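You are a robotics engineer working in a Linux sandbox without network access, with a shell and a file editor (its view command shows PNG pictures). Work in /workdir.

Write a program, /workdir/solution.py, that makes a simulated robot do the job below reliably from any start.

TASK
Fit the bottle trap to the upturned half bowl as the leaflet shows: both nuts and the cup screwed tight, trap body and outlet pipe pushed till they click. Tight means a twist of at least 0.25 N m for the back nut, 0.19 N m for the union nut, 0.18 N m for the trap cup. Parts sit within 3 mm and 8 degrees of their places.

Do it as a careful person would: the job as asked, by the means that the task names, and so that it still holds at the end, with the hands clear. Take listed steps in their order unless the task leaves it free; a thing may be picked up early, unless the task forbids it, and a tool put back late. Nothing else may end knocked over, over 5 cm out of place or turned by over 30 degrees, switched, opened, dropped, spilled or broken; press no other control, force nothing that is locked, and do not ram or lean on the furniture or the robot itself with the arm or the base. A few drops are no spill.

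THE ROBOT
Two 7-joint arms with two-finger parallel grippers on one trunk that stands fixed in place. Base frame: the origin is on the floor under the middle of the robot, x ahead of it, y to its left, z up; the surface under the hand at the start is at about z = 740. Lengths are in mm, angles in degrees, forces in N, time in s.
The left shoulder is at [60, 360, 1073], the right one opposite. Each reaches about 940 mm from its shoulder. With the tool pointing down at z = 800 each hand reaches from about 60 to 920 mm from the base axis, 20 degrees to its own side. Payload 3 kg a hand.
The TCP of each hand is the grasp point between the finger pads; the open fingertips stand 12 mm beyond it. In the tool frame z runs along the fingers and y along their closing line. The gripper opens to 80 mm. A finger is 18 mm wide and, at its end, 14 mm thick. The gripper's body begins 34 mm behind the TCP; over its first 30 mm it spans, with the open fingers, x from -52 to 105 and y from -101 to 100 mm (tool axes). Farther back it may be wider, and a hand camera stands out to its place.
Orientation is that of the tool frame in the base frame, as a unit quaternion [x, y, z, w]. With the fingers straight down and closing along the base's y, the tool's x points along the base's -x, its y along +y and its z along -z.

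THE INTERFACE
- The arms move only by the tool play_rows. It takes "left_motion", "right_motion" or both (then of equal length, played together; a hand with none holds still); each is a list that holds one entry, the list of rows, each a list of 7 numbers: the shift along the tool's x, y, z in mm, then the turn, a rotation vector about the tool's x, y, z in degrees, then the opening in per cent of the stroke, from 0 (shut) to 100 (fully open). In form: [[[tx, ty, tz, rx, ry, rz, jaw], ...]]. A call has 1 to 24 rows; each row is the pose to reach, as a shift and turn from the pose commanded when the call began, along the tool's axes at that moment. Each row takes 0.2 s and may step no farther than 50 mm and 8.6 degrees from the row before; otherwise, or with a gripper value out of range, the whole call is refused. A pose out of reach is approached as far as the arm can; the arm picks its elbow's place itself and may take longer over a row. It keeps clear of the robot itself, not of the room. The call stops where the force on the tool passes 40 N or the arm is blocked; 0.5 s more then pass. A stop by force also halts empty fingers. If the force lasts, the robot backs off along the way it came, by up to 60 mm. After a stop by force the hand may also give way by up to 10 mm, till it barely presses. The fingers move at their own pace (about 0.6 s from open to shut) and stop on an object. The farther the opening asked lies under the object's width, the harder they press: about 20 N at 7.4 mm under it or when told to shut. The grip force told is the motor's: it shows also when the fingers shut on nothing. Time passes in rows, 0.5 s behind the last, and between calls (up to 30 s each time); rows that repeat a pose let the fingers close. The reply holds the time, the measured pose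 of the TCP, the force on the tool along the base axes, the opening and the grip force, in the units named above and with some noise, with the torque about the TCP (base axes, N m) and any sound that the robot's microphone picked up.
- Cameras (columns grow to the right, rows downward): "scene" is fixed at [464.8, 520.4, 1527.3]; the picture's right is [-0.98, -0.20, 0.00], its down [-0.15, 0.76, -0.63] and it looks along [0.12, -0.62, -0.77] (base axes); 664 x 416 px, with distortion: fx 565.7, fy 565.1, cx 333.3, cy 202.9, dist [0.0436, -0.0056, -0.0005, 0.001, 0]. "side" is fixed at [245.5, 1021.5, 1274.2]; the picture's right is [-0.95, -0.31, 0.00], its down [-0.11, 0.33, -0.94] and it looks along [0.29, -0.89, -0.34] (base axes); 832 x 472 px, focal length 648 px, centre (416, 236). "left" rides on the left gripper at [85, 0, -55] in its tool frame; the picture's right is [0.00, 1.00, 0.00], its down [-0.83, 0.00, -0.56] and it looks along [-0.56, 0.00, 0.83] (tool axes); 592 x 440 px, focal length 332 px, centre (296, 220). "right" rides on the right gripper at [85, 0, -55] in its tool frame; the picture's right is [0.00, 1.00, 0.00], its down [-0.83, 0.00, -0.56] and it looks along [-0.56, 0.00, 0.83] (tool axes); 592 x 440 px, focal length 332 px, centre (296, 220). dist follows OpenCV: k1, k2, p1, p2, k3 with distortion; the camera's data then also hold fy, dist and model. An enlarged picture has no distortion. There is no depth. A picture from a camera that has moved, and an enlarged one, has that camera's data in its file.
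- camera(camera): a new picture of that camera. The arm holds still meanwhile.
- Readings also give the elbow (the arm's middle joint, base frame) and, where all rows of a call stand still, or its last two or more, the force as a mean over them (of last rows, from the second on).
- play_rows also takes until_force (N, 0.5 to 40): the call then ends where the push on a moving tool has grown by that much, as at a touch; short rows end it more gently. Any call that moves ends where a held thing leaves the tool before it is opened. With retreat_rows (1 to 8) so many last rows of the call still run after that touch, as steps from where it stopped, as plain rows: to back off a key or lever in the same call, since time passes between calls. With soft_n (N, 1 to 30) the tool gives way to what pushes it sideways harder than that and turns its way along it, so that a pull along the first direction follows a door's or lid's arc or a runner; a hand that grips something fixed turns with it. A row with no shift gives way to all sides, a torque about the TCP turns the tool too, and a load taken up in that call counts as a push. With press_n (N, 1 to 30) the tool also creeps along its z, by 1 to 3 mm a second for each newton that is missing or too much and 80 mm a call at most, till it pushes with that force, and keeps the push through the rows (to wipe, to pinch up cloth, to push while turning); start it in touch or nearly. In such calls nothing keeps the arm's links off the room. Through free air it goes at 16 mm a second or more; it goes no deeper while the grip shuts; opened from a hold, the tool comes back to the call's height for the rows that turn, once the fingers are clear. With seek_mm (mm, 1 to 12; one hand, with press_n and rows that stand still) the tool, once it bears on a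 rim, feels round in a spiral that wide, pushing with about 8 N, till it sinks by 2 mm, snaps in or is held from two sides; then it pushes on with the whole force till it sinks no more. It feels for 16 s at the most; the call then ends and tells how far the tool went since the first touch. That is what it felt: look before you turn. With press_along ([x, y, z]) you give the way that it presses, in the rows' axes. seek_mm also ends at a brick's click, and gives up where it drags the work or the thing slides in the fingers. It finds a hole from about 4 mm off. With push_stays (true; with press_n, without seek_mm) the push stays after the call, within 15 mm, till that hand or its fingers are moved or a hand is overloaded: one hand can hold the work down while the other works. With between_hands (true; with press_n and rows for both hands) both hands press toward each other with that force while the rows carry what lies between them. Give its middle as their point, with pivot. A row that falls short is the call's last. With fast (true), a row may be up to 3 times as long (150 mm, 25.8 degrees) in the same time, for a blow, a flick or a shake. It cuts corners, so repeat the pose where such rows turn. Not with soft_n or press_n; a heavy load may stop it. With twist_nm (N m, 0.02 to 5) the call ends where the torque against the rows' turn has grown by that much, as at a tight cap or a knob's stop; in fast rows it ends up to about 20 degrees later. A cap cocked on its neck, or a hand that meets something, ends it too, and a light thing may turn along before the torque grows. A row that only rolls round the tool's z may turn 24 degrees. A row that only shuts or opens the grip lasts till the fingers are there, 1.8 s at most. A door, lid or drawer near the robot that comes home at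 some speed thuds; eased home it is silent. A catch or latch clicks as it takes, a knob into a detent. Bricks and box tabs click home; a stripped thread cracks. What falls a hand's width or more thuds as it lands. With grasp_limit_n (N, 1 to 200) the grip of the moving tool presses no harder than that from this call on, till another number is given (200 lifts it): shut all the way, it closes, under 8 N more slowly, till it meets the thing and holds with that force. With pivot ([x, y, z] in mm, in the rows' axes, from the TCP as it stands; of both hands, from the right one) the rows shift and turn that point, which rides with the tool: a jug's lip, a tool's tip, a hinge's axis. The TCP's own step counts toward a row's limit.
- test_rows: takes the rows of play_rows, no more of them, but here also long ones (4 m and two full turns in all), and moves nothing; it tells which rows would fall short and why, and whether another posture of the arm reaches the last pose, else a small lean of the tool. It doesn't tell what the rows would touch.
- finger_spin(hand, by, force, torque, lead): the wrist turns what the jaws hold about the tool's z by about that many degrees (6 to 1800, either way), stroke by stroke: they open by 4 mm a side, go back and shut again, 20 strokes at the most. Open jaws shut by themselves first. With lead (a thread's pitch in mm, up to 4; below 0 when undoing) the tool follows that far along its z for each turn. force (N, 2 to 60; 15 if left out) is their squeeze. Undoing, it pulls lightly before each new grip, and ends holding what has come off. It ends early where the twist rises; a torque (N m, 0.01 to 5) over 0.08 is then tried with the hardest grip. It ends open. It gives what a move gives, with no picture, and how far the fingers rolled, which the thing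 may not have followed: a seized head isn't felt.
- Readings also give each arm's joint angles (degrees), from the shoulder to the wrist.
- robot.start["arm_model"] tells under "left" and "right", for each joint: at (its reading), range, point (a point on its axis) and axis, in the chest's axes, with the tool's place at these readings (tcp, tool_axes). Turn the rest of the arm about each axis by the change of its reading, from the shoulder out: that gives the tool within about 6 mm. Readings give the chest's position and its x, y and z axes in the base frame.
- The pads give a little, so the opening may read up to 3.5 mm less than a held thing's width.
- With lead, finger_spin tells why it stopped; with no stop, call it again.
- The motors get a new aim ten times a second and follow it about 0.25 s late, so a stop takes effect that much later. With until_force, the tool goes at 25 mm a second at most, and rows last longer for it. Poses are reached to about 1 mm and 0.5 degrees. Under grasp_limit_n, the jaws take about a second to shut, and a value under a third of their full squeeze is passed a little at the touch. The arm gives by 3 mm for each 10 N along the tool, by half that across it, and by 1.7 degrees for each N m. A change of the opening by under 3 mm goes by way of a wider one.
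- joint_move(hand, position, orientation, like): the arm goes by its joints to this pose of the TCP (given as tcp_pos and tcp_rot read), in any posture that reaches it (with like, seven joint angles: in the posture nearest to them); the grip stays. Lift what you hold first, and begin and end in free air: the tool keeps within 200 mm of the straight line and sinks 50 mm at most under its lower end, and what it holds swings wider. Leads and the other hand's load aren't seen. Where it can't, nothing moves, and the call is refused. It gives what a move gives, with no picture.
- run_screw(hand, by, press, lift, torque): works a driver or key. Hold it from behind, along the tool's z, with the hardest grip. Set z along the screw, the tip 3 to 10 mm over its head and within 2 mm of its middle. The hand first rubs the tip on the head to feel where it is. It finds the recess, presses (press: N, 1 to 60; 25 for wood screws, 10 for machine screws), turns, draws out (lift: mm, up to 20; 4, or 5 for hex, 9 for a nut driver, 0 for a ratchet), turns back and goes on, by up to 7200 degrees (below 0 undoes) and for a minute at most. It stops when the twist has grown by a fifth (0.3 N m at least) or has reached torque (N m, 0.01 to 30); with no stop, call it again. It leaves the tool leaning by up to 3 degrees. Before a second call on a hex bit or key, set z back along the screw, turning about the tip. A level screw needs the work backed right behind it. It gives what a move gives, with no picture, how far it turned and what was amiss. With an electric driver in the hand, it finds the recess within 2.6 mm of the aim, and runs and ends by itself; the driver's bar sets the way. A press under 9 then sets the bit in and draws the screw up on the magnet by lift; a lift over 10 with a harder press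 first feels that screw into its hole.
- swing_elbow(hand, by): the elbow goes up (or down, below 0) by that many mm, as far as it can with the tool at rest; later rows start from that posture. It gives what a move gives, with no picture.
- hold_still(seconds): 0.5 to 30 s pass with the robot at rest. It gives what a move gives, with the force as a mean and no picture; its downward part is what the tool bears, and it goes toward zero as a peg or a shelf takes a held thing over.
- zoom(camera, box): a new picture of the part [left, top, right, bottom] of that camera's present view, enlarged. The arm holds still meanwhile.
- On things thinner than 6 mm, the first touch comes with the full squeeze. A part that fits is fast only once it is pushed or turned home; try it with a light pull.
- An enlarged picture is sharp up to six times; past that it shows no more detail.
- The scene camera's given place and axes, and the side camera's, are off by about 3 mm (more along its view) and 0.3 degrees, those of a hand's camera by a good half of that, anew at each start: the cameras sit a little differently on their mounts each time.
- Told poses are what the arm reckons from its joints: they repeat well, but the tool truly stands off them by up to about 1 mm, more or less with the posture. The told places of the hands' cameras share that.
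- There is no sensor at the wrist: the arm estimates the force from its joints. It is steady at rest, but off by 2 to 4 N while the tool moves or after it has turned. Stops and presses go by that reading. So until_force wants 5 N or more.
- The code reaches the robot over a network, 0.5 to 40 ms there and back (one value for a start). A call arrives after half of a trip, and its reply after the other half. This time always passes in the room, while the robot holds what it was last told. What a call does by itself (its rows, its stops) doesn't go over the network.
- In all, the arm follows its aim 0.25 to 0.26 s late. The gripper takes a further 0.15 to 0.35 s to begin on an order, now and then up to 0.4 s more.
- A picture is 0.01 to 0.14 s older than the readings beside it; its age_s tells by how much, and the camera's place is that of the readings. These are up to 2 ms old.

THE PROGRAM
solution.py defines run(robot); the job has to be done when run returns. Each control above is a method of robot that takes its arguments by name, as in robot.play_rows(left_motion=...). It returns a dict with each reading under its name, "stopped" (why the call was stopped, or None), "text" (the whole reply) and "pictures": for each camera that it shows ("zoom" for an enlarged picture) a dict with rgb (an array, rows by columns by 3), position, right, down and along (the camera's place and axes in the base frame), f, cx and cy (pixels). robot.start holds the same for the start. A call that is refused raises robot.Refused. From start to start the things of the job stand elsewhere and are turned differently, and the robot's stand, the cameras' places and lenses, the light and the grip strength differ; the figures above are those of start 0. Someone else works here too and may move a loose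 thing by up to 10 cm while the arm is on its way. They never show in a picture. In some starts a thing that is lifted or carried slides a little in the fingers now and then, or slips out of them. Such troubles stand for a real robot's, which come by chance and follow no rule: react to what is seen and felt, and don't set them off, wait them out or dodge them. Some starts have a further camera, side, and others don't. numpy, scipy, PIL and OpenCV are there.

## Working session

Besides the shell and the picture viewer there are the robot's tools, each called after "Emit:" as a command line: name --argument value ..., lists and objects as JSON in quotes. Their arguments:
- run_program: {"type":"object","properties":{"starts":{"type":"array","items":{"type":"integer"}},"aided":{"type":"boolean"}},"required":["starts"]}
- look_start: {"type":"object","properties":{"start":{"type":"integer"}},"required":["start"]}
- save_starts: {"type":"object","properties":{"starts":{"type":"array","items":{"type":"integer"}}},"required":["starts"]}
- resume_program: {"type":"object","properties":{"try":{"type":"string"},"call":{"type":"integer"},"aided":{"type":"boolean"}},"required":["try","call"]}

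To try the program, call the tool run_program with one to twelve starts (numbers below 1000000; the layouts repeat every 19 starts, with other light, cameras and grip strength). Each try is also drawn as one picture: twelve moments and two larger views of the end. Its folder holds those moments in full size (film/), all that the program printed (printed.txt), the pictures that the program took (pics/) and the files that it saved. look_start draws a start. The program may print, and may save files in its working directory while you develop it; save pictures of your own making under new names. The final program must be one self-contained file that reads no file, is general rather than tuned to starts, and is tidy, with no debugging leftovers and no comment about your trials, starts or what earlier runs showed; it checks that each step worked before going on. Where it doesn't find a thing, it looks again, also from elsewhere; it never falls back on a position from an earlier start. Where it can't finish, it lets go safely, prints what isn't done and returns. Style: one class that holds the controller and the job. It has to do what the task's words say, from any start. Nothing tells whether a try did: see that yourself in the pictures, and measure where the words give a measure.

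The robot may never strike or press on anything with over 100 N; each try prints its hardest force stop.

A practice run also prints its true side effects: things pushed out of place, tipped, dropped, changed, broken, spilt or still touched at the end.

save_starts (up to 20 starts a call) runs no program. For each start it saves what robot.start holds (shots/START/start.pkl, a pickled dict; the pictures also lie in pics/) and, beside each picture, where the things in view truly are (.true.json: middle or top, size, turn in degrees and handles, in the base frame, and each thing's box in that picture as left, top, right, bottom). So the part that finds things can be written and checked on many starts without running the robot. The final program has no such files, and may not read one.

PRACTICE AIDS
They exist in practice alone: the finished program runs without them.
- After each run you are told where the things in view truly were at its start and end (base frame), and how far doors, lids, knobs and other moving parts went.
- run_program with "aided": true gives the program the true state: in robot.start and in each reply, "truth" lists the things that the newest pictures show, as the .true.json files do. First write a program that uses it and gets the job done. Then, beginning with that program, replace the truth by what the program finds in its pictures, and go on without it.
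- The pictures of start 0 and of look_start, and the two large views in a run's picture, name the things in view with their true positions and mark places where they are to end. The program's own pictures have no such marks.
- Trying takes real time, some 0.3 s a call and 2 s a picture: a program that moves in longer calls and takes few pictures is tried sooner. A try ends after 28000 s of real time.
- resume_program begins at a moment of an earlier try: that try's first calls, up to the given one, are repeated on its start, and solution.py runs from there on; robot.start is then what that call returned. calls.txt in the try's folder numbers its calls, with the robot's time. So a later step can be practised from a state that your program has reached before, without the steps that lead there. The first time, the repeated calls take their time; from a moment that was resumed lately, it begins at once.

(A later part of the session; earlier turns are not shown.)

```bash
cd /workdir; cat dev/m1.py
```

```text
"""Fits the bottle trap to the upturned half bowl, in the order of its leaflet.

The hand cameras survey the table. Parts are found and measured by fitting the edges of their
drawn shapes to the pictures; everything else goes into a height map that the hands keep clear of.
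Lengths are in mm and angles in degrees. A part's pose is the middle of its foot and its axes.
"""
import functools
import itertools

import cv2
import numpy as np
from scipy import ndimage
from scipy.optimize import least_squares
from scipy.spatial.transform import Rotation

UP = np.array([0.0, 0.0, 1.0])
LEVEL = np.eye(3)
TABLE = 740.0
REST_TOP = TABLE + 9
BOWL_TOP = TABLE + 70
AREA = np.array([[280.0, -640.0], [1120.0, 520.0]])
CELL = 4.0


# ---------------------------------------------------------------- the kit

def ring(inner, outer, height):
    return (inner, 0), (outer, 0), (outer, height), (inner, height)


def tube(inner, outer, height):
    return (inner, 0), (outer - .8, 0), (outer, .8), (outer, height - .8), (outer - .8, height), (inner, height)


def torus(radius, half):
    return tuple((radius + half * np.cos(a), half + half * np.sin(a)) for a in np.radians(np.arange(-75, 285, 30)))


def kit_part(outline, colour, seat, width=0, tips=0, onto=None, drop=0.0, socket=None):
    """A turned part, drawn as an outline of (radius, height) corners.

    colour: its share of white in red, green and blue. seat: the height of its foot over the bowl's
    top when fitted. width, tips: its width between the fingers, and the fingertips' height over its
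    foot. onto: the part that it is aimed at. drop: how far over its seat it is let go.
    """
    pieces = [(0, 0, outline)] + ([(SOCKET_OFFSET, 0, socket)] if socket else [])
    return dict(pieces=pieces, colour=np.array(colour), seat=seat, width=width, tips=tips, onto=onto, drop=drop,
                height=max(z for _, z in outline), radius=max(r for r, _ in outline))


SOCKET_OFFSET = 57
WASTE, RUBBER, FIBRE, BACK_NUT, SEAL = 'waste', 'rubber washer', 'fibre washer', 'back nut', 'flanged seal'
TAILPIECE, UNION_NUT, BODY, CUP_SEAL = 'tailpiece', 'union nut', 'trap body', 'cup seal'
DIP_TUBE, CUP, OUTLET = 'dip tube', 'trap cup', 'outlet pipe'
WHITE, BLACK = (.9, .92, .92), (.24, .25, .25)
PARTS = {
    WASTE: kit_part(((19, 0), (23.5, 0), (23.5, 35.1), (22.6, 36), (19.9, 36), (19, 35.1)), (.63, .65, .65), 0),
    RUBBER: kit_part(ring(24, 30, 5), BLACK, 0, 60, -2.5, WASTE, 4.5),
    FIBRE: kit_part(ring(24, 30, 3), (.79, .39, .32), 5, 60, -2.5, WASTE, 4.5),
    BACK_NUT: kit_part(((23.9, 0), (30, 0), (30, 3), (28.4, 3), (28.4, 14), (23.9, 14)), (.74, .79, .83), 8, 57, 3.5, WASTE, 10),
    SEAL: kit_part(((13, 0), (17.7, 0), (18.5, .8), (18.5, 9), (22.4, 9), (22.4, 11), (15.5, 11), (15.5, 16),
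                    (14.6, 16.9), (13, 16.9)), (.36, .6, .96), 27, 45, 7, WASTE, 2.5),
    TAILPIECE: kit_part(((16, 0), (22.4, 0), (22.4, 2), (19, 2), (19, 61.2), (18.2, 62), (16, 62)),
                        WHITE, 38, 38, 40, SEAL, .5),
    UNION_NUT: kit_part(((24, 0), (28.1, 0), (28.1, 21.2), (19.5, 21.2), (19.5, 17.8), (24, 17.8)),
                        (1.05, 1.07, 1.07), 24, 56, 11, TAILPIECE, 23),
    BODY: kit_part(((19.4, 0), (24.2, 0), (24.2, 25), (28.5, 25), (28.5, 62.3), (25.1, 62.3), (25.1, 74.7),
                    (21.9, 74.7), (21.9, 60.3), (24, 60.3), (24, 30), (19.4, 24)), WHITE, 76.2, 57, 45, TAILPIECE,
                   socket=((0, 24), (10, 26), (16, 32), (18.7, 38), (19.2, 57), (19.2, 73), (17.2, 73),
                           (16.35, 72.2), (16.35, 57), (0, 57))),
    CUP_SEAL: kit_part(torus(26.8, 1.55), (.35, .58, .37), 138.5, 57, -2.5, BODY, 4),
    DIP_TUBE: kit_part(tube(15, 18, 68), (.55, .58, .6), 104.5, 36, 56, BODY, .5),
    CUP: kit_part(((25.7, 0), (29.2, 0), (29.2, 14), (28.4, 14), (28.4, 40.2), (27.3, 44), (0, 47), (0, 43),
                   (25.7, 40)), (1.15, 1.18, 1.18), 141.5, 57, 28, BODY, 7),
    OUTLET: kit_part(tube(13.5, 16, 75), BLACK, 133, 32, 55, BODY),
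}
ORDER = [name for name in PARTS if name != WASTE]
RINGS = (RUBBER, FIBRE, CUP_SEAL)
PADS = [np.array([(-36, s * 52, .5), (36, s * 52, .5), (36, s * 96, .5), (-36, s * 96, .5)]) for s in (-1, 1)]


def model_of(name):
    """What is drawn for a part: its pieces, what else may hide them, and flat marks."""
    return dict(pieces=PARTS[name]['pieces'], blockers=[], marks=PADS if name == WASTE else [])


def middles(name, pos, rot):
    """The middles of the ends of a part's pieces."""
    return [pos + rot @ [x0, 0, z] for x0, _, _ in PARTS[name]['pieces'] for z in (0, PARTS[name]['height'])]


# ---------------------------------------------------------------- geometry

def turn(axis, degrees):
    return Rotation.from_euler(axis, degrees, degrees=True).as_matrix()


def heading(vector):
    return np.degrees(np.arctan2(vector[1], vector[0]))


def tilt(rot):
    return np.degrees(np.arccos(np.clip(rot[2, 2], -1, 1)))


def wrap(degrees, period=360):
    return (degrees + period / 2) % period - period / 2


def grid(*axes):
    return np.stack(np.meshgrid(*axes, indexing='ij'), -1).reshape(-1, len(axes)).astype(float)


def around(span, step):
    return np.arange(-int(span / step), int(span / step) + 1) * step


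def circle(radius, count):
    a = np.linspace(0, 2 * np.pi, count, endpoint=False)
    return radius * np.stack([np.cos(a), np.sin(a), 0 * a], 1)


@functools.lru_cache(maxsize=None)
def section(outline, cell=.25):
    """The inside of an outline, on a grid over radius and height."""
    corners = np.array(outline, float)
    r, z = (np.indices((corners.max(0) / cell).astype(int) + 2) + .5) * cell
    inside = np.zeros(r.shape, bool)
    for a, b in zip(corners, np.roll(corners, -1, 0)):
        if a[1] != b[1]:
            inside ^= ((a[1] > z) != (b[1] > z)) & (r < a[0] + (z - a[1]) * (b[0] - a[0]) / (b[1] - a[1]))
    return inside


def hidden(points, eye, pieces, cell=.25):
    """Which of the points the pieces hide from the eye."""
    ray = eye - points
    ray /= np.linalg.norm(ray, axis=1, keepdims=True)
    out = np.zeros(len(points), bool)
    for x0, z0, outline in pieces:
        inside = section(outline)
        radius, height = np.array(inside.shape) * cell
        size = np.hypot(radius, height / 2)
        t = (([x0, 0, z0 + height / 2] - points) * ray).sum(1)[:, None] + np.arange(-size, size, .8)
        q = points[:, None] + np.maximum(t, .6)[..., None] * ray[:, None]
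        i = np.minimum(np.hypot(q[..., 0] - x0, q[..., 1]) / cell, inside.shape[0] - 1).astype(int)
        j = np.floor((q[..., 2] - z0) / cell).astype(int)
        out |= (inside[i, np.clip(j, 0, inside.shape[1] - 1)] & (j >= 0)).any(1)
    return out


def sides(outline):
    """An outline's corners, the sides that leave them, and the sides' outward normals."""
    corners = np.array(outline, float)
    along = np.roll(corners, -1, 0) - corners
    return corners, along, along[:, ::-1] * [1, -1] / np.linalg.norm(along, axis=1, keepdims=True)


def visible_edges(model, eye, spacing=1.5):
    """Points, tangents and weights of the model's edges as seen from the eye, in the model's frame."""
    rows = []

    def add(points, tangents, normals, weights):
        rows.append(np.hstack([points, np.broadcast_to(tangents, points.shape), np.broadcast_to(normals, points.shape),
                               np.broadcast_to(weights, len(points))[:, None]]))

    def add_line(a, b, normal):
        length = np.linalg.norm(b - a)
        add(np.linspace(a, b, int(length / spacing) + 2)[1:-1], (b - a) / length, normal, 1.0)

    for x0, z0, outline in model['pieces']:
        origin = np.array([x0, 0, z0], float)
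        e = eye - origin
        corners, along, normals = sides(outline)
        for (r, z), side, before, after in zip(corners, along, np.roll(normals, 1, 0), normals):
            if r > 1:
                out = circle(1, int(2 * np.pi * r / spacing))
                faces = [n[0] * (out @ e - r) + n[1] * (e[2] - z) > 0 for n in (before, after)]
                convex = before[0] * after[1] - before[1] * after[0] > 0
                bend = before @ after
                crease = 0 if bend > .8 else .3 if bend > .3 else 1 if convex else .4
                n = (before + after) / np.linalg.norm(before + after)
                add(origin + r * out + z * UP, np.cross(UP, out), n[0] * out + n[1] * UP,
                    np.where(faces[0] != faces[1], 1.0 * convex, faces[0] * crease))
            if after[0] > .3 and np.linalg.norm(side) > 4:
                cosine = (r - after[1] / after[0] * (e[2] - z)) / max(np.hypot(e[0], e[1]), 1e-6)
                for sign in (-1, 1) if abs(cosine) < 1 else ():
                    a = np.arctan2(e[1], e[0]) + sign * np.arccos(cosine)
                    lift = np.array([[np.cos(a), np.sin(a), 0], UP])
                    add_line(origin + [r, z] @ lift, origin + ([r, z] + side) @ lift, after @ lift)
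    for mark in model['marks']:
        for a, b in zip(mark, np.roll(mark, -1, 0)):
            add_line(a, b, UP)
    rows = np.concatenate(rows)
    rows = rows[(rows[:, 9] > 0) & (rows[:, 2] > model.get('above', -np.inf))]
    rows = rows[~hidden(rows[:, :3] + .35 * rows[:, 6:9], eye, model['pieces'] + model['blockers'])]
    return rows[:, :3], rows[:, 3:6], rows[:, 9]


def surface(pieces, spacing=3.0):
    """Points just outside the pieces' faces, and their normals."""
    points, normals = [], []
    for x0, z0, outline in pieces:
        for corner, side, n in zip(*sides(outline)):
            count = int(np.linalg.norm(side) / spacing) + 1
            for r, z in corner + side * (np.arange(count)[:, None] + .5) / count + .4 * n:
                out = circle(1, int(2 * np.pi * abs(r) / spacing) + 1)
                points.append([x0, 0, z0 + z] + r * out)
                normals.append(n[0] * out + n[1] * UP)
    return np.concatenate(points), np.concatenate(normals)


# ---------------------------------------------------------------- pictures

def make_view(picture):
    """A picture with its camera, its gradients and a mask of the pixels that may be used."""
    tone = cv2.GaussianBlur(np.sqrt(picture['rgb'].astype(np.float32) + 8), (0, 0), 1.1)
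    gx, gy = cv2.Sobel(tone, -1, 1, 0, scale=1 / 8), cv2.Sobel(tone, -1, 0, 1, scale=1 / 8)
    free = np.zeros(tone.shape[:2], np.float32)
    free[3:-3, 3:-3] = 1
    axes = Rotation.from_matrix(np.stack([picture['right'], picture['down'], picture['along']], 1)).as_matrix()
    return dict(rgb=picture['rgb'], tone=tone, gx=gx, gy=gy, free=free, flows={},
                noise=max(float(np.median(np.sqrt((gx ** 2 + gy ** 2).sum(2)))), .02),
                eye=np.array(picture['position'], float), axes=axes, f=picture['f'],
                centre=np.array([picture['cx'], picture['cy']]) - .5)


def project(view, points):
    q = (points - view['eye']) @ view['axes']
    return q[..., :2] / np.maximum(q[..., 2:], 1) * view['f'] + view['centre']


def sample(image, pixels):
    """The image's values at any array of (column, row) places; nought outside."""
    flat = pixels.reshape(-1, 2).astype(np.float32)
    padded = np.pad(flat, ((0, -len(flat) % 1000 or 1000), (0, 0))).reshape(-1, 1000, 2)
    values = cv2.remap(image, padded, None, cv2.INTER_LINEAR).reshape(-1, *image.shape[2:])
    return values[:len(flat)].reshape(*pixels.shape[:-1], *image.shape[2:])


def is_free(view, points):
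    return sample(view['free'], project(view, points)) > .99


def lay_flat(view, image, origin, row_step, column_step, shape):
    """The image as it falls on a grid in space."""
    lens = np.array([[view['f'], 0, view['centre'][0]], [0, view['f'], view['centre'][1]], [0, 0, 1]])
    warp = lens @ view['axes'].T @ np.stack([column_step, row_step, origin - view['eye']], 1)
    return cv2.warpPerspective(image, warp, (int(shape[1]), int(shape[0])),
                               flags=cv2.INTER_LINEAR | cv2.WARP_INVERSE_MAP)


def edge_field(gx, gy, free, noise, window):
    """Edge directions as doubled angles, with each clear edge counting about one."""
    total = np.ones((1, 3), np.float32)
    a, b = cv2.transform(gx * gx - gy * gy, total), cv2.transform(2 * gx * gy, total)
    size = cv2.magnitude(a, b)
    weight = (size >= .5 * cv2.dilate(size, np.ones((window, window)))) * free / (size + (4 * noise) ** 2)
    return np.dstack([a * weight, b * weight]).astype(np.float32)


def doubled(tangents):
    a = 2 * np.arctan2(tangents[..., 0], -tangents[..., 1])
    return np.stack([np.cos(a), np.sin(a)], -1)


def match(model, views, pos, rot, shifts, blur=.6):
    """How well the model's edges lie on the pictures' edges after each of the shifts."""
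    score, total = np.zeros(len(shifts)), 1e-9
    for view in views:
        points, tangents, weights = visible_edges(model, rot.T @ (view['eye'] - pos), 3.0)
        points = pos + points @ rot.T
        wanted = doubled(project(view, points + .1 * tangents @ rot.T) - project(view, points)) * weights[:, None]
        spread = round(max(.7, blur * view['f'] / np.linalg.norm(pos - view['eye'])), 1)
        if spread not in view['flows']:
            field = edge_field(view['gx'], view['gy'], view['free'], view['noise'], 5)
            view['flows'][spread] = cv2.GaussianBlur(field, (0, 0), spread)
        score += (sample(view['flows'][spread], project(view, points + shifts[:, None])) * wanted).sum((1, 2))
        total += weights.sum()
    return score / total


def nearest_edges(view, pixels, normals, reach):
    """For each pixel, the distance along its normal to the likeliest edge, and that edge's strength."""
    steps = around(np.ceil(reach) + 1, .5)
    line = pixels[:, None] + steps[:, None] * normals[:, None]
    gx, gy = sample(view['gx'], line), sample(view['gy'], line)
    nx, ny = normals[:, None, :1], normals[:, None, 1:]
    slope, across = np.linalg.norm(gx * nx + gy * ny, axis=2), np.linalg.norm(gx * ny - gy * nx, axis=2)
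    mid = slope[:, 1:-1]
    peak = (mid >= slope[:, :-2]) & (mid > slope[:, 2:]) & (mid > 2 * across[:, 1:-1]) & (mid > 2 * view['noise'])
    strength = peak * mid / (mid + 5 * view['noise'])
    i, k = np.arange(len(pixels)), np.argmax(strength * np.exp(-.5 * (steps[1:-1] / reach) ** 2), 1)
    a, b, c = slope[i, k], slope[i, k + 1], slope[i, k + 2]
    return steps[k + 1] + .25 * np.clip((a - c) / np.minimum(a - 2 * b + c, -1e-9), -1, 1), strength[i, k]


def fit(model, views, pos, rot, freedom, frame=LEVEL, windows=(1.5, 1, .8, .5, .35, .35)):
    """Refines a pose. freedom: how far it may shift along and turn about the frame's axes.

    The score is the share of the model's edges that the pictures confirm.
    """
    pos0, rot0 = pos, rot
    both = np.kron(np.eye(2), frame)
    prior = both @ np.diag(np.maximum(np.r_[freedom[:3], np.radians(freedom[3:])], 1e-5) ** -2) @ both.T
    for stage, window in enumerate(windows):
        if stage in (0, 2):
            edges = [visible_edges(model, rot.T @ (view['eye'] - pos)) for view in views]
        slopes, gaps, trusts, confirmed, total = [], [], [], 0, 0
        for view, (points, tangents, weights) in zip(views, edges):
            seen = is_free(view, pos + points @ rot.T)
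            if seen.sum() < 15:
                continue
            arms, weights = points[seen] @ rot.T, weights[seen]
            pixels = project(view, pos + arms)
            normals = (project(view, pos + arms + .1 * tangents[seen] @ rot.T) - pixels)[:, ::-1] * [-1, 1]
            normals /= np.linalg.norm(normals, axis=1, keepdims=True) + 1e-12
            scale = view['f'] / np.linalg.norm(pos + arms - view['eye'], axis=1).mean()
            gap, strength = nearest_edges(view, pixels, normals, max(window * scale, 1.5))
            slope = np.stack([((project(view, pos + arms + .1 * d) - pixels) * normals).sum(1) for d in LEVEL], 1)
            slopes.append(np.hstack([slope, np.cross(arms, slope)]) / (.1 * scale))
            gaps.append(gap / scale)
            trusts.append(weights * strength)
            confirmed += weights[(strength > 0) & (abs(gap) < max(.3 * scale, 1.2))].sum()
            total += weights.sum()
        if not total:
            return dict(pos=pos0, rot=rot0, score=0.0, seen=0.0)
        slopes, gaps, trusts = map(np.concatenate, (slopes, gaps, trusts))
        moved = np.r_[pos - pos0, Rotation.from_matrix(rot @ rot0.T).as_rotvec()]
        step = np.zeros(6)
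        for _ in range(5):
            w = trusts / (1 + ((gaps - slopes @ step) / (.4 * window)) ** 2) ** 2 / .4 ** 2
            step = np.linalg.solve(slopes.T @ (w[:, None] * slopes) + prior, slopes.T @ (w * gaps) - prior @ moved)
        pos, rot = pos + step[:3], Rotation.from_rotvec(step[3:]).as_matrix() @ rot
    return dict(pos=pos, rot=rot, score=confirmed / total, seen=total / sum(e[2].sum() for e in edges))


def locate(model, view, pos, rot, span, freedom):
    """Finds a model within span of where it is thought to stand."""
    shifts = grid(around(span, .6), around(span, .6), [0])
    return fit(model, [view], pos + shifts[match(model, [view], pos, rot, shifts).argmax()], rot, freedom)


def in_fingers(name, view, pos, rot, tcp, axes):
    """Finds a held part, which may have slid or rolled along the pads and tipped about the line between them."""
    model, freedom = model_of(name), [2, .7, 2, 3 if name in RINGS else .7, 4, 2 * (name == BODY)]
    best = fit(model, [view], pos, rot, freedom, axes)
    if best['score'] > .8:
        return best
    shifts, tried = grid(around(12, .75), [0], around(12, .75)) @ axes.T, []
    for angle, roll in itertools.product(around(30, 3), around(6 * (name == BODY), 3)):
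        tip = Rotation.from_rotvec(axes[:, 1] * angle, True).as_matrix()
        start, turned = tcp + tip @ (pos - tcp), tip @ rot @ turn('z', roll)
        scores = match(model, [view], start, turned, shifts)
        tried.append((scores.max(), start + shifts[scores.argmax()], turned))
    starts = [(pos + axes[:, 2] * slide, rot) for slide in (-2, 2)]
    for start in starts + [start for _, *start in sorted(tried, key=lambda t: -t[0])[:4]]:
        found = fit(model, [view], *start, freedom, axes)
        best = found if found['score'] > best['score'] + .04 else best
    return best


def colour_of(name, views, pos, rot):
    """The colour of a part's brighter faces, as a share of white."""
    pieces = PARTS[name]['pieces']
    points, normals = surface(pieces)
    colours = [np.zeros((0, 3))]
    for view in views:
        eye = rot.T @ (view['eye'] - pos)
        facing = points[((eye - points) * normals).sum(1) > .3 * np.linalg.norm(eye)]
        facing = pos + facing[~hidden(facing, eye, pieces)] @ rot.T
        colours.append(sample(view['rgb'], project(view, facing[is_free(view, facing)])) / view['white'])
    colours = np.concatenate(colours)
    if len(colours) < 20:
        return np.zeros(3)
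    order = np.argsort(colours.sum(1))
    return np.median(colours[order[int(.4 * len(order)):]], 0)


def likeness(name, colour):
    """One for the part's own colour, falling to nought for another hue or brightness."""
    off = np.log((colour + .1) / (PARTS[name]['colour'] + .1))
    return float(np.exp(-.5 * (off.mean() / .55) ** 2 - .5 * (np.linalg.norm(off - off.mean()) / .25) ** 2))


def edge_plan(views, box, cell=1.0):
    """A function that gives, for a height, the edges on which the views agree, as seen from above."""
    @functools.lru_cache(maxsize=None)
    def at(z):
        total, count = 0, .7
        for view in views:
            tone, free = (lay_flat(view, view[key], np.r_[box[0], z], *cell * LEVEL[:2], (box[1] - box[0]) / cell)
                          for key in ('tone', 'free'))
            free = cv2.erode(free, np.ones((3, 3)))
            gx, gy = cv2.Sobel(tone, -1, 0, 1, scale=1 / 8), cv2.Sobel(tone, -1, 1, 0, scale=1 / 8)
            total, count = total + edge_field(gx, gy, free, view['noise'], 3), count + free
        return cv2.GaussianBlur(total / count[..., None], (0, 0), .7)
    return lambda z: at(2 * round(z / 2))


def upright_places(name, plan, box, floor, cell=1.0, count=6):
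    """The poses at which the rims of the part, standing on that floor, fit the plan best."""
    def rims(model, lowest):
        points, tangents, weights = visible_edges(model, 1e4 * UP, .7)
        keep = (weights > .9) & (points[:, 2] > lowest)
        return [(z, points[keep & (points[:, 2] == z), :2] / cell, tangents[keep & (points[:, 2] == z), :2])
                for z in np.unique(points[keep, 2])]

    model, top, n = model_of(name), PARTS[name]['height'], int(32 / cell)
    main, score = rims(dict(model, pieces=model['pieces'][:1], marks=[]), top - 7), 0
    for z, points, tangents in main:
        kernel = np.zeros((2 * n + 1, 2 * n + 1, 2), np.float32)
        np.add.at(kernel, tuple(np.round(points + n).astype(int).T), doubled(tangents))
        score = score + sum(cv2.filter2D(plan(floor + z)[..., c], -1, kernel[..., c]) for c in (0, 1))
    peaks = np.argwhere(score == cv2.dilate(score, np.ones((9, 9))))
    peaks = peaks[np.argsort(-score[tuple(peaks.T)])][:100]
    yaws = np.arange(-180, 180, 2.0) if name in (WASTE, BODY) else [0.0]
    whole, table = rims(model, 0 if name == WASTE else top - 7), []
    for yaw in yaws:
        spin = turn('z', yaw)[:2, :2].T
        table.append(np.hstack([(sample(plan(floor + z), (peaks[:, None] + points[::2] @ spin)[..., ::-1])
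                                 * doubled(tangents[::2] @ spin)).sum(2) for z, points, tangents in whole]).mean(1))
    return [(np.r_[box[0] + peaks[i] * cell, floor], turn('z', yaws[np.argmax(table, 0)[i]]), np.max(table, 0)[i])
            for i in np.argsort(-np.max(table, 0))[:count]]


def judge(name, views, pos, rot, freedom):
    """Fits the part in the nearest views that show it; the score also weighs its colour."""
    probe = pos + (circle(PARTS[name]['radius'], 12) + UP * PARTS[name]['height']) @ rot.T
    showing = [view for view in views if is_free(view, probe).mean() > .6]
    showing = sorted(showing, key=lambda view: np.linalg.norm(view['eye'] - pos))[:4]
    found = fit(model_of(name), showing, pos, rot, freedom, windows=(2.5, 1.5, 1, .8, .6))
    found['score'] *= likeness(name, colour_of(name, showing, found['pos'], found['rot']))
    return found


def standing(name, views, plan, box, floors, cell=1.0):
    """The places where the part may be standing upright, each with its merit, the best first."""
    places = []
    for floor in floors:
        for pos, rot, rims in upright_places(name, plan, box, floor, cell):
            found = judge(name, views, pos, rot, [3, 3, 1.5 * cell, 0, 0, 3 * (name in (WASTE, BODY))])
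            places.append((found['score'] * rims, np.r_[found['pos'][:2], floor], found['rot']))
    return sorted(places, key=lambda place: -place[0])


def rest_heading(plan, box, pos):
    """The way that the rest's rails run under a ring."""
    spots = grid(around(20, 1), around(20, 1))
    spots = spots[np.linalg.norm(spots, axis=1) < 20] + pos[:2] - box[0]
    return heading(sample(plan(REST_TOP - 1), spots[:, ::-1]).sum(0)) / 2 + 90


def stereo_points(a, b, cell=1.25, size=720, span=160):
    """Points in space from two views taken side by side."""
    baseline = np.linalg.norm(b['eye'] - a['eye'])
    right = (b['eye'] - a['eye']) / baseline
    down = np.cross(right, UP) / np.linalg.norm(np.cross(right, UP))
    sight = a['axes'][:, 2]
    origin = a['eye'] + sight * (TABLE - a['eye'][2]) / sight[2] - (right * (size + span) + down * size) * cell / 2
    where = origin, down * cell, right * cell, (size, size + span)
    first, second = (lay_flat(v, np.clip(v['tone'] * 15, 0, 255).astype(np.uint8), *where) for v in (a, b))
    free_a, free_b = (cv2.erode(lay_flat(v, v['free'], *where), np.ones((7, 7))) > .99 for v in (a, b))
    matcher = cv2.StereoSGBM_create(-8, span, 5, P1=300, P2=2400, disp12MaxDiff=1, preFilterCap=15, uniquenessRatio=15,
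                                    speckleWindowSize=80, speckleRange=1, mode=cv2.STEREO_SGBM_MODE_SGBM_3WAY)
    shift = matcher.compute(first, second) / 16
    texture = abs(cv2.Sobel(first, cv2.CV_32F, 1, 0, scale=1 / 8)).max(2)
    i, j = np.nonzero(free_a & (shift > -8) & (texture > 30 * a['noise']))
    both = free_b[i, np.clip(np.round(j - shift[i, j]).astype(int), 0, size + span - 1)]
    i, j = i[both], j[both]
    flat, apart = origin + (np.outer(i, down) + np.outer(j, right)) * cell, shift[i, j, None] * cell
    return flat + (a['eye'] - flat) * apart / (apart + baseline)


def height_map(views):
    """The heights over AREA on which at least two pairs of views agree."""
    shape = (*((AREA[1] - AREA[0]) / CELL).astype(int), 70)
    votes, hits = np.zeros(shape, np.uint8), np.zeros(shape, bool)
    for a, b in itertools.combinations(views, 2):
        if a['hand'] == b['hand'] and 40 < np.linalg.norm(a['eye'] - b['eye']) < 225:
            cells = np.floor((stereo_points(a, b) - [*AREA[0], TABLE - CELL / 2]) / CELL).astype(int)
            hit = np.zeros(shape, bool)
            hit[tuple(cells[((cells >= 0) & (cells < shape)).all(1)].T)] = True
            hits |= hit
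            votes += ndimage.binary_dilation(hit)
    return (TABLE + CELL * ((hits & (votes >= 2)) * np.arange(shape[2])).max(2)).astype(np.float32)
```

```bash
cd /workdir; sed -n 1,430p dev/m2.py
```

```text
def map_cells(points):
    cells = ((points[..., :2] - AREA[0]) / CELL).astype(int)
    return tuple(np.moveaxis(np.clip(cells, 0, ((AREA[1] - AREA[0]) / CELL).astype(int) - 1), -1, 0))


def widened(heights, margin):
    """The height map grown sideways and upward by the margin."""
    reach = np.hypot(*np.meshgrid(*[around(margin, CELL)] * 2))
    return cv2.dilate(heights, (reach <= margin).astype(np.uint8)) + margin


def bowl_heights(pos, rot):
    """The height map of the bowl alone."""
    cells = np.moveaxis(np.indices(((AREA[1] - AREA[0]) / CELL).astype(int)), 0, -1)
    local = (AREA[0] + (cells + .5) * CELL - pos[:2]) @ rot[:2, :2]
    out = np.linalg.norm(np.maximum(abs(local) - [36, 86], 0), axis=-1)
    return np.interp(out, [30, 43, 52, 53], [BOWL_TOP + 1, TABLE + 9, TABLE + 3, 0]).astype(np.float32)


# ---------------------------------------------------------------- the hands

SIDES = {'left': 1, 'right': -1}
LENS = np.array([85.0, 0.0, -55.0])
FINGERTIP = 12
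HAND_BOXES = [((-20, 20), (-102, 102), (-50, -34)), ((-30, 30), (-103, 103), (-105, -50)),
              ((-53, -28), (-42, 42), (-95, -55)), ((72, 114), (-16, 16), (-85, -49)),
              ((28, 80), (-10, 10), (-100, -68)), ((-48, 48), (-90, 48), (-200, -105))]


def tool(yaw, lean=0.0):
    """The tool's axes: the fingers point down, and the camera's side is raised by the lean."""
    return turn('z', yaw) @ turn('y', lean) @ np.diag([-1.0, 1.0, -1.0])


def finger_boxes(opening):
    half = opening / 2
    return [box for s in (-1, 1) for box in (((-10, 10), (s * (half - .5), s * (half + 15)), (-9, FINGERTIP + .5)),
                                             ((-12, 12), (s * (half + 6), s * (half + 28)), (-36, -8)))]


@functools.lru_cache(maxsize=None)
def hand_points(opening):
    """Points on the outside of the hand, in the tool's frame."""
    points = []
    for box in HAND_BOXES + finger_boxes(opening):
        full = grid(*[np.linspace(a, b, int(abs(b - a) / 6) + 2) for a, b in box])
        points.append(full[((full == full.min(0)) | (full == full.max(0))).any(1)])
    return np.concatenate(points)


def shoulder(hand):
    return np.array([60.0, 360.0 * SIDES[hand], 1073.0])


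def middle_yaw(hand, pos):
    """The yaw at which the wrist's last joint is in the middle of its range."""
    return heading(pos - shoulder(hand)) - 45 * SIDES[hand]


def ease(hand, pos, yaw, lean):
    """What the arm has to spare at a pose, in mm of reach or degrees of the wrist, whichever is less."""
    axis = tool(yaw, lean)[:, 2]
    wrist = pos - 207 * axis - shoulder(hand)
    stretch = np.hypot(np.linalg.norm(np.cross(wrist, axis)) - 88, wrist @ axis)
    return min(705 - stretch, 155 - abs(wrap(yaw - middle_yaw(hand, pos))))


def strain(spare):
    """The cost of a pose with so much to spare."""
    return max(0, 30 - spare) + 1000 * (spare < 0)


def steps_between(a, b, step=42.0):
    """Poses (position, yaw, lean) from a to b that the arm may take in one row each."""
    count = int(max(np.linalg.norm(b[0] - a[0]) / step, np.hypot(b[1] - a[1], b[2] - a[2]) / 7.2)) + 1
    return [tuple(x + (y - x) * k / count for x, y in zip(a, b)) for k in range(1, count + 1)]


# ---------------------------------------------------------------- the job

THREADS = {
    BACK_NUT: dict(tight=.25, start=17, free=1420, lean=0, hold=16.5, short=0),
    UNION_NUT: dict(tight=.19, start=31, free=1070, lean=60, hold=15, short=3),
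    CUP: dict(tight=.18, start=148, free=700, lean=0, hold=36, short=0),
}
PITCH = 2.2
CLICKING = (BODY, OUTLET)


class TrapFitter:
    """Controls the two arms, one at a time, and does the job.

    A step that goes wrong raises RuntimeError; a part that is not where it should be raises LookupError.
    """

    def __init__(self, robot):
        self.robot = robot
        self.reading = robot.start
        self.hand = 'right'
        self.jaw = dict.fromkeys(SIDES, 100.0)
        self.mount = {hand: np.zeros(6) for hand in SIDES}
        self.white = {}
        self.clicked = False
        self.ground = np.zeros(((AREA[1] - AREA[0]) / CELL).astype(int), np.float32)
        self.bowl = None
        self.loose = {}
        self.fitted = {WASTE: 0.0}
        self.held = None
        self.done = []

    # ---- moving

    def read(self, what):
        return np.array(self.reading[f'{self.hand}_{what}'], float)

    def tcp(self):
        return self.read('tcp_pos'), Rotation.from_quat(self.read('tcp_rot')).as_matrix()

    def within_wrist(self, pos, yaw, lean):
        """The same pose, with the yaw counted so that going there doesn't wind the wrist past its stop."""
        middle = middle_yaw(self.hand, pos)
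        return pos, middle + wrap(yaw - middle), lean

    def pose(self):
        pos, axes = self.tcp()
        return self.within_wrist(pos, heading(axes[:, 1]) - 90, heading([-axes[2, 2], axes[2, 0]]))

    def rows(self, poses):
        (pos, axes), rows, last = self.tcp(), [], np.zeros(3)
        for p, yaw, lean in poses:
            spin = Rotation.from_matrix(axes.T @ tool(yaw, lean)).as_rotvec(degrees=True)
            last = min(spin, spin * (1 - 360 / max(np.linalg.norm(spin), 1)), key=lambda v: np.linalg.norm(v - last))
            rows.append([*map(float, axes.T @ (p - pos)), *map(float, last), self.jaw[self.hand]])
        return rows

    def send(self, rows, **options):
        """Plays the rows and tells whether they were stopped. Notes clicks and a part that slips out."""
        self.reading = self.robot.play_rows(**{f'{self.hand}_motion': [rows]}, **options)
        self.clicked |= any(word in self.reading['text'].partition('heard')[2] for word in ('snap', 'click'))
        if self.held and (self.read('gripper_force') < 3 or self.read('width') < self.held['width'] - 8):
            name, pos, _ = self.held['name'], *self.held_pose()
            self.held, self.loose[name] = None, (np.r_[pos[:2], TABLE], LEVEL)
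            raise LookupError(f'the {name} slipped out of the fingers')
        return bool(self.reading['stopped'])

    def play(self, poses, **options):
        """Goes through the poses and tells whether the way was stopped or proved out of reach."""
        while not self.send(self.rows(poses[:24]), **options):
            if len(poses) <= 24 or self.miss(*poses[23]) > 8:
                return len(poses) > 24
            poses = steps_between(self.pose(), poses[24], 47) + poses[25:]
        return True

    def move(self, pos, yaw, lean, step=42.0, rest=0, **options):
        """Goes straight to a pose and tells whether the way was stopped."""
        goal = self.within_wrist(pos, yaw, lean)
        return self.play(steps_between(self.pose(), goal, step) + [goal] * rest, **options)

    def miss(self, pos, yaw, lean):
        """How far the tool is from a pose, a degree counting as a millimetre."""
        here, axes = self.tcp()
        return max(np.linalg.norm(here - pos), np.degrees(Rotation.from_matrix(axes.T @ tool(yaw, lean)).magnitude()))

    def arrive(self, pos, yaw, lean, within=2.0):
        for _ in range(4):
            if self.miss(pos, yaw, lean) < within or self.move(pos, yaw, lean, rest=2):
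                break
        if self.miss(pos, yaw, lean) > within + 1.5:
            raise RuntimeError(f'the {self.hand} hand did not get to {np.round(pos)}')

    def rise(self, by):
        pos, yaw, lean = self.pose()
        start = steps_between((pos, yaw, lean), (pos + UP * min(by, 16), yaw, lean), 8.5)
        self.play(start + steps_between(start[-1], (pos + UP * by, yaw, lean)))

    def route(self, start, goal):
        """The corners of a way from start to goal that passes over all that stands between."""
        points = hand_points(80)
        if self.held:
            points = np.vstack([points, surface(PARTS[self.held['name']]['pieces'], 6)[0] @ self.held['rot'].T
                                + self.held['pos']])
        heights = widened(np.maximum(self.obstacles(), TABLE + 85), 18)
        poses = [start] + steps_between(start, goal, 30)
        needed = []
        for pos, yaw, lean in poses:
            offsets = points @ tool(yaw, lean).T
            needed.append((heights[map_cells(pos + offsets)] - offsets[:, 2]).max())
        needed = ndimage.maximum_filter1d(needed, 3)
        needed = np.minimum(np.maximum.accumulate(needed), np.maximum.accumulate(needed[::-1])[::-1])
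        return [(np.r_[pos[:2], max(pos[2], z)], yaw, lean) for (pos, yaw, lean), z in zip(poses, needed)] + [goal]

    def fly(self, pos, yaw, lean):
        """Goes to a pose over whatever is in the way and tells whether it got there."""
        here, goal = self.pose(), self.within_wrist(pos, yaw, lean)
        corners, poses = self.route(here, goal), []
        for k, (a, b) in enumerate(zip([here] + corners, corners)):
            if np.linalg.norm(b[0] - a[0]) > .5 or abs(b[1] - a[1]) + abs(b[2] - a[2]) > .5:
                upright = k in (0, len(corners) - 1)
                poses += [a] * (upright and k > 0) + steps_between(a, b, 47) + [b] * (k == 0)
        return not self.play(poses + [goal] * 2) and self.miss(*goal) < 8

    def unwind(self):
        """Goes high over the table and there brings the arm back to its plain posture, with the elbow up."""
        side, (_, yaw, lean) = SIDES[self.hand], self.pose()
        home = np.array([560.0, 240.0 * side, 1130.0])
        middle = middle_yaw(self.hand, home)
        self.fly(home, middle + np.clip(yaw - middle, -100, 100), lean * bool(self.held))
        if self.read('tcp_pos')[2] < 1080:
            raise RuntimeError(f'the {self.hand} arm is stuck')
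        like = [-side * heading(home - shoulder(self.hand)), 5, 0, 110, 0, 65, side * (self.pose()[1] - middle) - 45]
        self.reading = self.robot.joint_move(hand=self.hand, position=self.reading[f'{self.hand}_tcp_pos'],
                                             orientation=self.reading[f'{self.hand}_tcp_rot'], like=list(map(float, like)))

    def contorted(self):
        shoulder_turn, _, arm_roll = self.read('joint angles')[:3]
        return abs(shoulder_turn) > 140 or abs(arm_roll) > 70

    def travel(self, pos, yaw, lean):
        """Goes to a pose and comes to rest there. The arm's posture drifts with use and is reset when need be."""
        if self.contorted() or not self.fly(pos, yaw, lean) or (self.contorted() and lean < 45):
            self.unwind()
            if not self.fly(pos, yaw, lean):
                raise RuntimeError(f'the {self.hand} hand did not get to {np.round(pos)}')
        self.arrive(pos, yaw, lean)

    def reaches(self, *poses):
        """Asks the robot whether the hand can go through these poses."""
        corners = [self.pose()]
        for pose in poses:
            steps = steps_between(corners[-1], self.within_wrist(*pose), 400)
            corners += steps[::-12][::-1]
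        return 'fall short' not in self.robot.test_rows(**{f'{self.hand}_motion': [self.rows(corners[1:])]})['text']

    def set_jaws(self, opening):
        self.jaw[self.hand] = float(min(100, opening / .8))
        self.send([[0, 0, 0, 0, 0, 0, self.jaw[self.hand]]] * 3)

    def park(self):
        self.travel(np.array([330.0, 520.0 * SIDES[self.hand], 1100.0]), 0, 0)

    def use(self, hand):
        if hand != self.hand:
            self.park()
            self.hand = hand

    # ---- what stands where

    def stack_model(self, only=None):
        """The waste with all that is fitted to it; with only, just that part counts and the rest may hide it."""
        pieces = {name: [(x0 + SOCKET_OFFSET * (name == OUTLET), z0 + height, outline)
                         for x0, z0, outline in PARTS[name]['pieces']]
                  for name, height in self.fitted.items()}
        return dict(pieces=[p for name in pieces if only in (None, name) for p in pieces[name]],
                    blockers=[p for name in pieces if only not in (None, name) for p in pieces[name]], marks=[])

    def stack_top(self):
        return self.bowl[0] + UP * max(height + PARTS[name]['height'] for name, height in self.fitted.items())

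    def seat(self, name):
        """Where the part's foot belongs."""
        return self.bowl[0] + self.bowl[1] @ [SOCKET_OFFSET * (name == OUTLET), 0, PARTS[name]['seat']]

    def held_pose(self):
        pos, axes = self.tcp()
        return pos + axes @ self.held['pos'], axes @ self.held['rot']

    def obstacles(self, without=None):
        """The height map of the room, the bowl with its stack, and the loose parts."""
        heights = self.ground.copy()
        things = [(PARTS[name]['pieces'], *pose) for name, pose in self.loose.items() if name != without]
        if self.bowl:
            heights = np.maximum(heights, bowl_heights(*self.bowl))
            things.append((self.stack_model()['pieces'], *self.bowl))
        for pieces, pos, rot in things:
            points = pos + surface(pieces)[0] @ rot.T
            np.maximum.at(heights, map_cells(points), points[:, 2].astype(np.float32))
        return heights

    # ---- looking

    def camera_at(self, pos, axes):
        """An empty view of the hand's camera, for working out what it would see from a pose of the tool."""
        start = self.robot.start
        view = make_view(dict(start['pictures'][self.hand], rgb=np.zeros_like(start['pictures'][self.hand]['rgb'])))
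        in_tool = Rotation.from_quat(start[f'{self.hand}_tcp_rot']).as_matrix().T @ view['axes']
        return dict(view, eye=pos + axes @ LENS, axes=axes @ in_tool)

    def mask_hand(self, view, pos, axes, held=True):
        """Takes the pixels out of use that show the fingers or the part in them."""
        for box in finger_boxes(self.read('width')):
            corners = np.clip(project(view, pos + grid(*box) @ axes.T), -9000, 9000).astype(np.int32)
            cv2.fillConvexPoly(view['free'], cv2.convexHull(corners), 0)
        if held and self.held:
            points = surface(PARTS[self.held['name']]['pieces'], 2)[0] @ self.held['rot'].T + self.held['pos']
            points = pos + points @ axes.T
            sizes = 2 * view['f'] / np.linalg.norm(points - view['eye'], axis=1)
            for pixel, size in zip(np.clip(project(view, points), -9000, 9000).astype(int).tolist(), sizes):
                cv2.circle(view['free'], pixel, int(size), 0, -1)
        return view

    def mounted(self, view):
        """The view with the camera where calibration has found it to be."""
        (eye, axes), mount = view['told'], self.mount[view['hand']]
        return dict(view, eye=eye + axes @ mount[:3], axes=axes @ Rotation.from_rotvec(mount[3:], True).as_matrix(),
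                    white=self.white.get(view['hand']))

    def look(self, points=None, margin=0.0, held=True):
        """A picture from the hand's camera, enlarged to the points and a margin round them if given."""
        pos, axes = self.tcp()
        if points is None:
            picture = self.robot.camera(camera=self.hand)['pictures'][self.hand]
        else:
            camera = self.camera_at(pos, axes)
            size = np.array(camera['free'].shape[::-1])
            pixels = project(camera, np.reshape(points, (-1, 1, 3)) + circle(margin, 12)).reshape(-1, 2)
            box = size * np.clip((np.ptp(pixels, axis=0) / size).max(), 1 / 6, 1)
            corner = np.clip((pixels.min(0) + pixels.max(0) - box) / 2, 0, size - box)
            picture = self.robot.zoom(camera=self.hand, box=[int(x) for x in (*corner, *(corner + box))])['pictures']['zoom']
        view = make_view(picture)
        view = self.mounted(dict(view, hand=self.hand, told=(pos + axes @ LENS, view['axes'])))
        return self.mask_hand(view, pos, axes, held)

    def viewpoints(self, point, distance, ahead=0.0):
        """Poses in reach with the point that far beyond the TCP and that far toward the camera, by yaw."""
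        poses = []
        for yaw in middle_yaw(self.hand, point) + around(130, 10):
            for lean in (0, 12, -12, 25, -25):
                pos = point - tool(yaw, lean) @ [ahead, 0, distance]
                if ease(self.hand, pos, yaw, lean) > 15:
                    poses.append((pos, yaw, lean))
                    break
        if not poses:
            raise RuntimeError(f'the {self.hand} hand cannot look at {np.round(point)}')
        return poses

    def go_to_see(self, point, distance, ahead=0.0, turned=0.0):
        """Brings the camera over a point, with a yaw that is turned from the present one by about that much."""
        yaw = self.pose()[1]
        self.travel(*min(self.viewpoints(point, distance, ahead),
                         key=lambda pose: abs(abs(pose[1] - yaw) - turned) + 3 * abs(pose[2])))

    def take_survey(self):
        """Pictures of this hand's half of the table."""
        rows = [(380, 1000, 15), (480, 1000, 15), (580, 1000, 15), (680, 1000, 15), (765, 1028, -5)]
        inner, outer = {'left': (50, 230), 'right': (-150, -350)}[self.hand]
        lift = max(0, self.stack_top()[2] - 960) if self.bowl else 0
        self.jaw[self.hand], views = 100.0, []
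        for y, (x, z, lean) in [(inner, row) for row in rows] + [(outer, row) for row in rows[::-1]]:
            if ease(self.hand, np.array([x, y, z + lift]), 0, lean) > 0:
                self.travel(np.array([x, y, z + lift], float), 0, lean)
                views.append(self.look())
        pixels = np.concatenate([view['rgb'][::4, ::4].reshape(-1, 3) for view in views])
        self.white.setdefault(self.hand, np.percentile(pixels, 90, axis=0))
        return [self.mounted(view) for view in views]

    def set_bowl(self, pos, rot):
        """Notes the bowl's pose, with its x along the short side that the outlet is to face."""
        facing = heading(self.bowl[1][:, 0]) if self.bowl else -90
        self.bowl = np.r_[pos[:2], BOWL_TOP], turn('z', facing + wrap(heading(rot[:, 0]) - facing, 180))

    def calibrate(self):
        """Finds how the hand's camera really sits, from views of the waste from all round."""
        model, height, sights = self.stack_model(), PARTS[WASTE]['height'], []
        settings = [(45, 0), (105, -30), (45, 45), (105, 30), (45, -15), (80, 45)]
        for k, (distance, ahead) in enumerate(settings):
            poses = self.viewpoints(self.stack_top(), distance, ahead)
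            self.travel(*poses[round(k * (len(poses) - 1) / (len(settings) - 1))])
            view = self.look([self.bowl[0], self.stack_top()], 42)
            found = locate(model, view, *self.bowl, 13, [6, 6, 6, 0, 0, 0])
            if found['score'] > .45:
                sights.append((*view['told'], view['axes'].T @ (found['pos'] + UP * height - view['eye'])))
        if len(sights) < 4:
            raise RuntimeError(f'the {self.hand} camera did not make out the waste')

        def errors(x):
            out = [x[:3] / 2.5, x[3:6] / .2, [(x[8] - BOWL_TOP - height) / .4, x[9] / .01]]
            for eye, axes, seen in sights:
                ray = axes @ Rotation.from_rotvec(x[3:6], True).apply(seen) * (1 + x[9])
                gap = eye + axes @ x[:3] + ray - x[6:9]
                out.append((gap - .75 * ray * (gap @ ray) / (ray @ ray)) / .15)
            return np.concatenate(out)

        best = least_squares(errors, np.r_[np.zeros(6), self.stack_top(), 0], loss='soft_l1').x
        self.mount[self.hand] = best[:6]
        self.set_bowl(best[6:9], self.bowl[1])

    def survey(self):
        """Finds the bowl, calibrates both cameras, finds the parts and maps the rest of the table."""
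        views, bowls = [], []
        for hand in SIDES:
            self.use(hand)
            own = self.take_survey()
            bowls += standing(WASTE, own, edge_plan(own, AREA, 2.0), AREA, [BOWL_TOP], 2.0)
            views += own
        merit, *bowl = max(bowls, key=lambda place: place[0])
        if merit < .04:
            raise RuntimeError('the bowl was not found')
        self.set_bowl(*bowl)
        for hand in reversed(SIDES):
            self.use(hand)
            self.calibrate()
        views = [self.mounted(view) for view in views]
        self.note_places(ORDER, views, AREA, lambda name: [REST_TOP if name in RINGS else TABLE])
        heights, known = height_map(views), self.obstacles()
        self.ground = np.where((heights < TABLE + 8) | (widened(known, 9) > TABLE), 0, heights).astype(np.float32)

    def note_places(self, names, views, box, floors):
        """Notes where the named parts stand in the views, the surest first and never two in one place."""
        plan = edge_plan(views, box)
        places = [(name, *place) for name in names for place in standing(name, views, plan, box, floors(name))]
        for name in names:
            self.loose.pop(name, None)
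        for name, merit, pos, rot in sorted(places, key=lambda place: -place[1]):
            taken = [p + r @ [x0, 0, 0] for other, (p, r) in self.loose.items() for x0, _, _ in PARTS[other]['pieces']]
            taken += [self.bowl[0] + self.bowl[1] @ [x0, 0, 0] for x0, _, _ in self.stack_model()['pieces']]
            if merit > .14 and name not in self.loose and all(np.linalg.norm((pos - p)[:2]) > 28 for p in taken):
                self.loose[name] = pos, turn('z', rest_heading(plan, box, pos)) if pos[2] == REST_TOP else rot

    def search(self, name):
        """Looks for a part round where it last was, then over the whole table."""
        def floors(_):
            return [TABLE, BOWL_TOP] + [REST_TOP] * (name in RINGS)

        if name in self.loose:
            middle, views = np.r_[self.loose.pop(name)[0][:2], TABLE], []
            self.use(max(SIDES, key=lambda hand: (hand == self.hand) * 100 - np.linalg.norm(middle - shoulder(hand))))
            self.jaw[self.hand] = 100.0
            inward = turn('z', heading(shoulder(self.hand) - middle))
            for offset in ((0, 70, 0), (90, 50, 0), (90, -50, 0), (0, -70, 0)):
```

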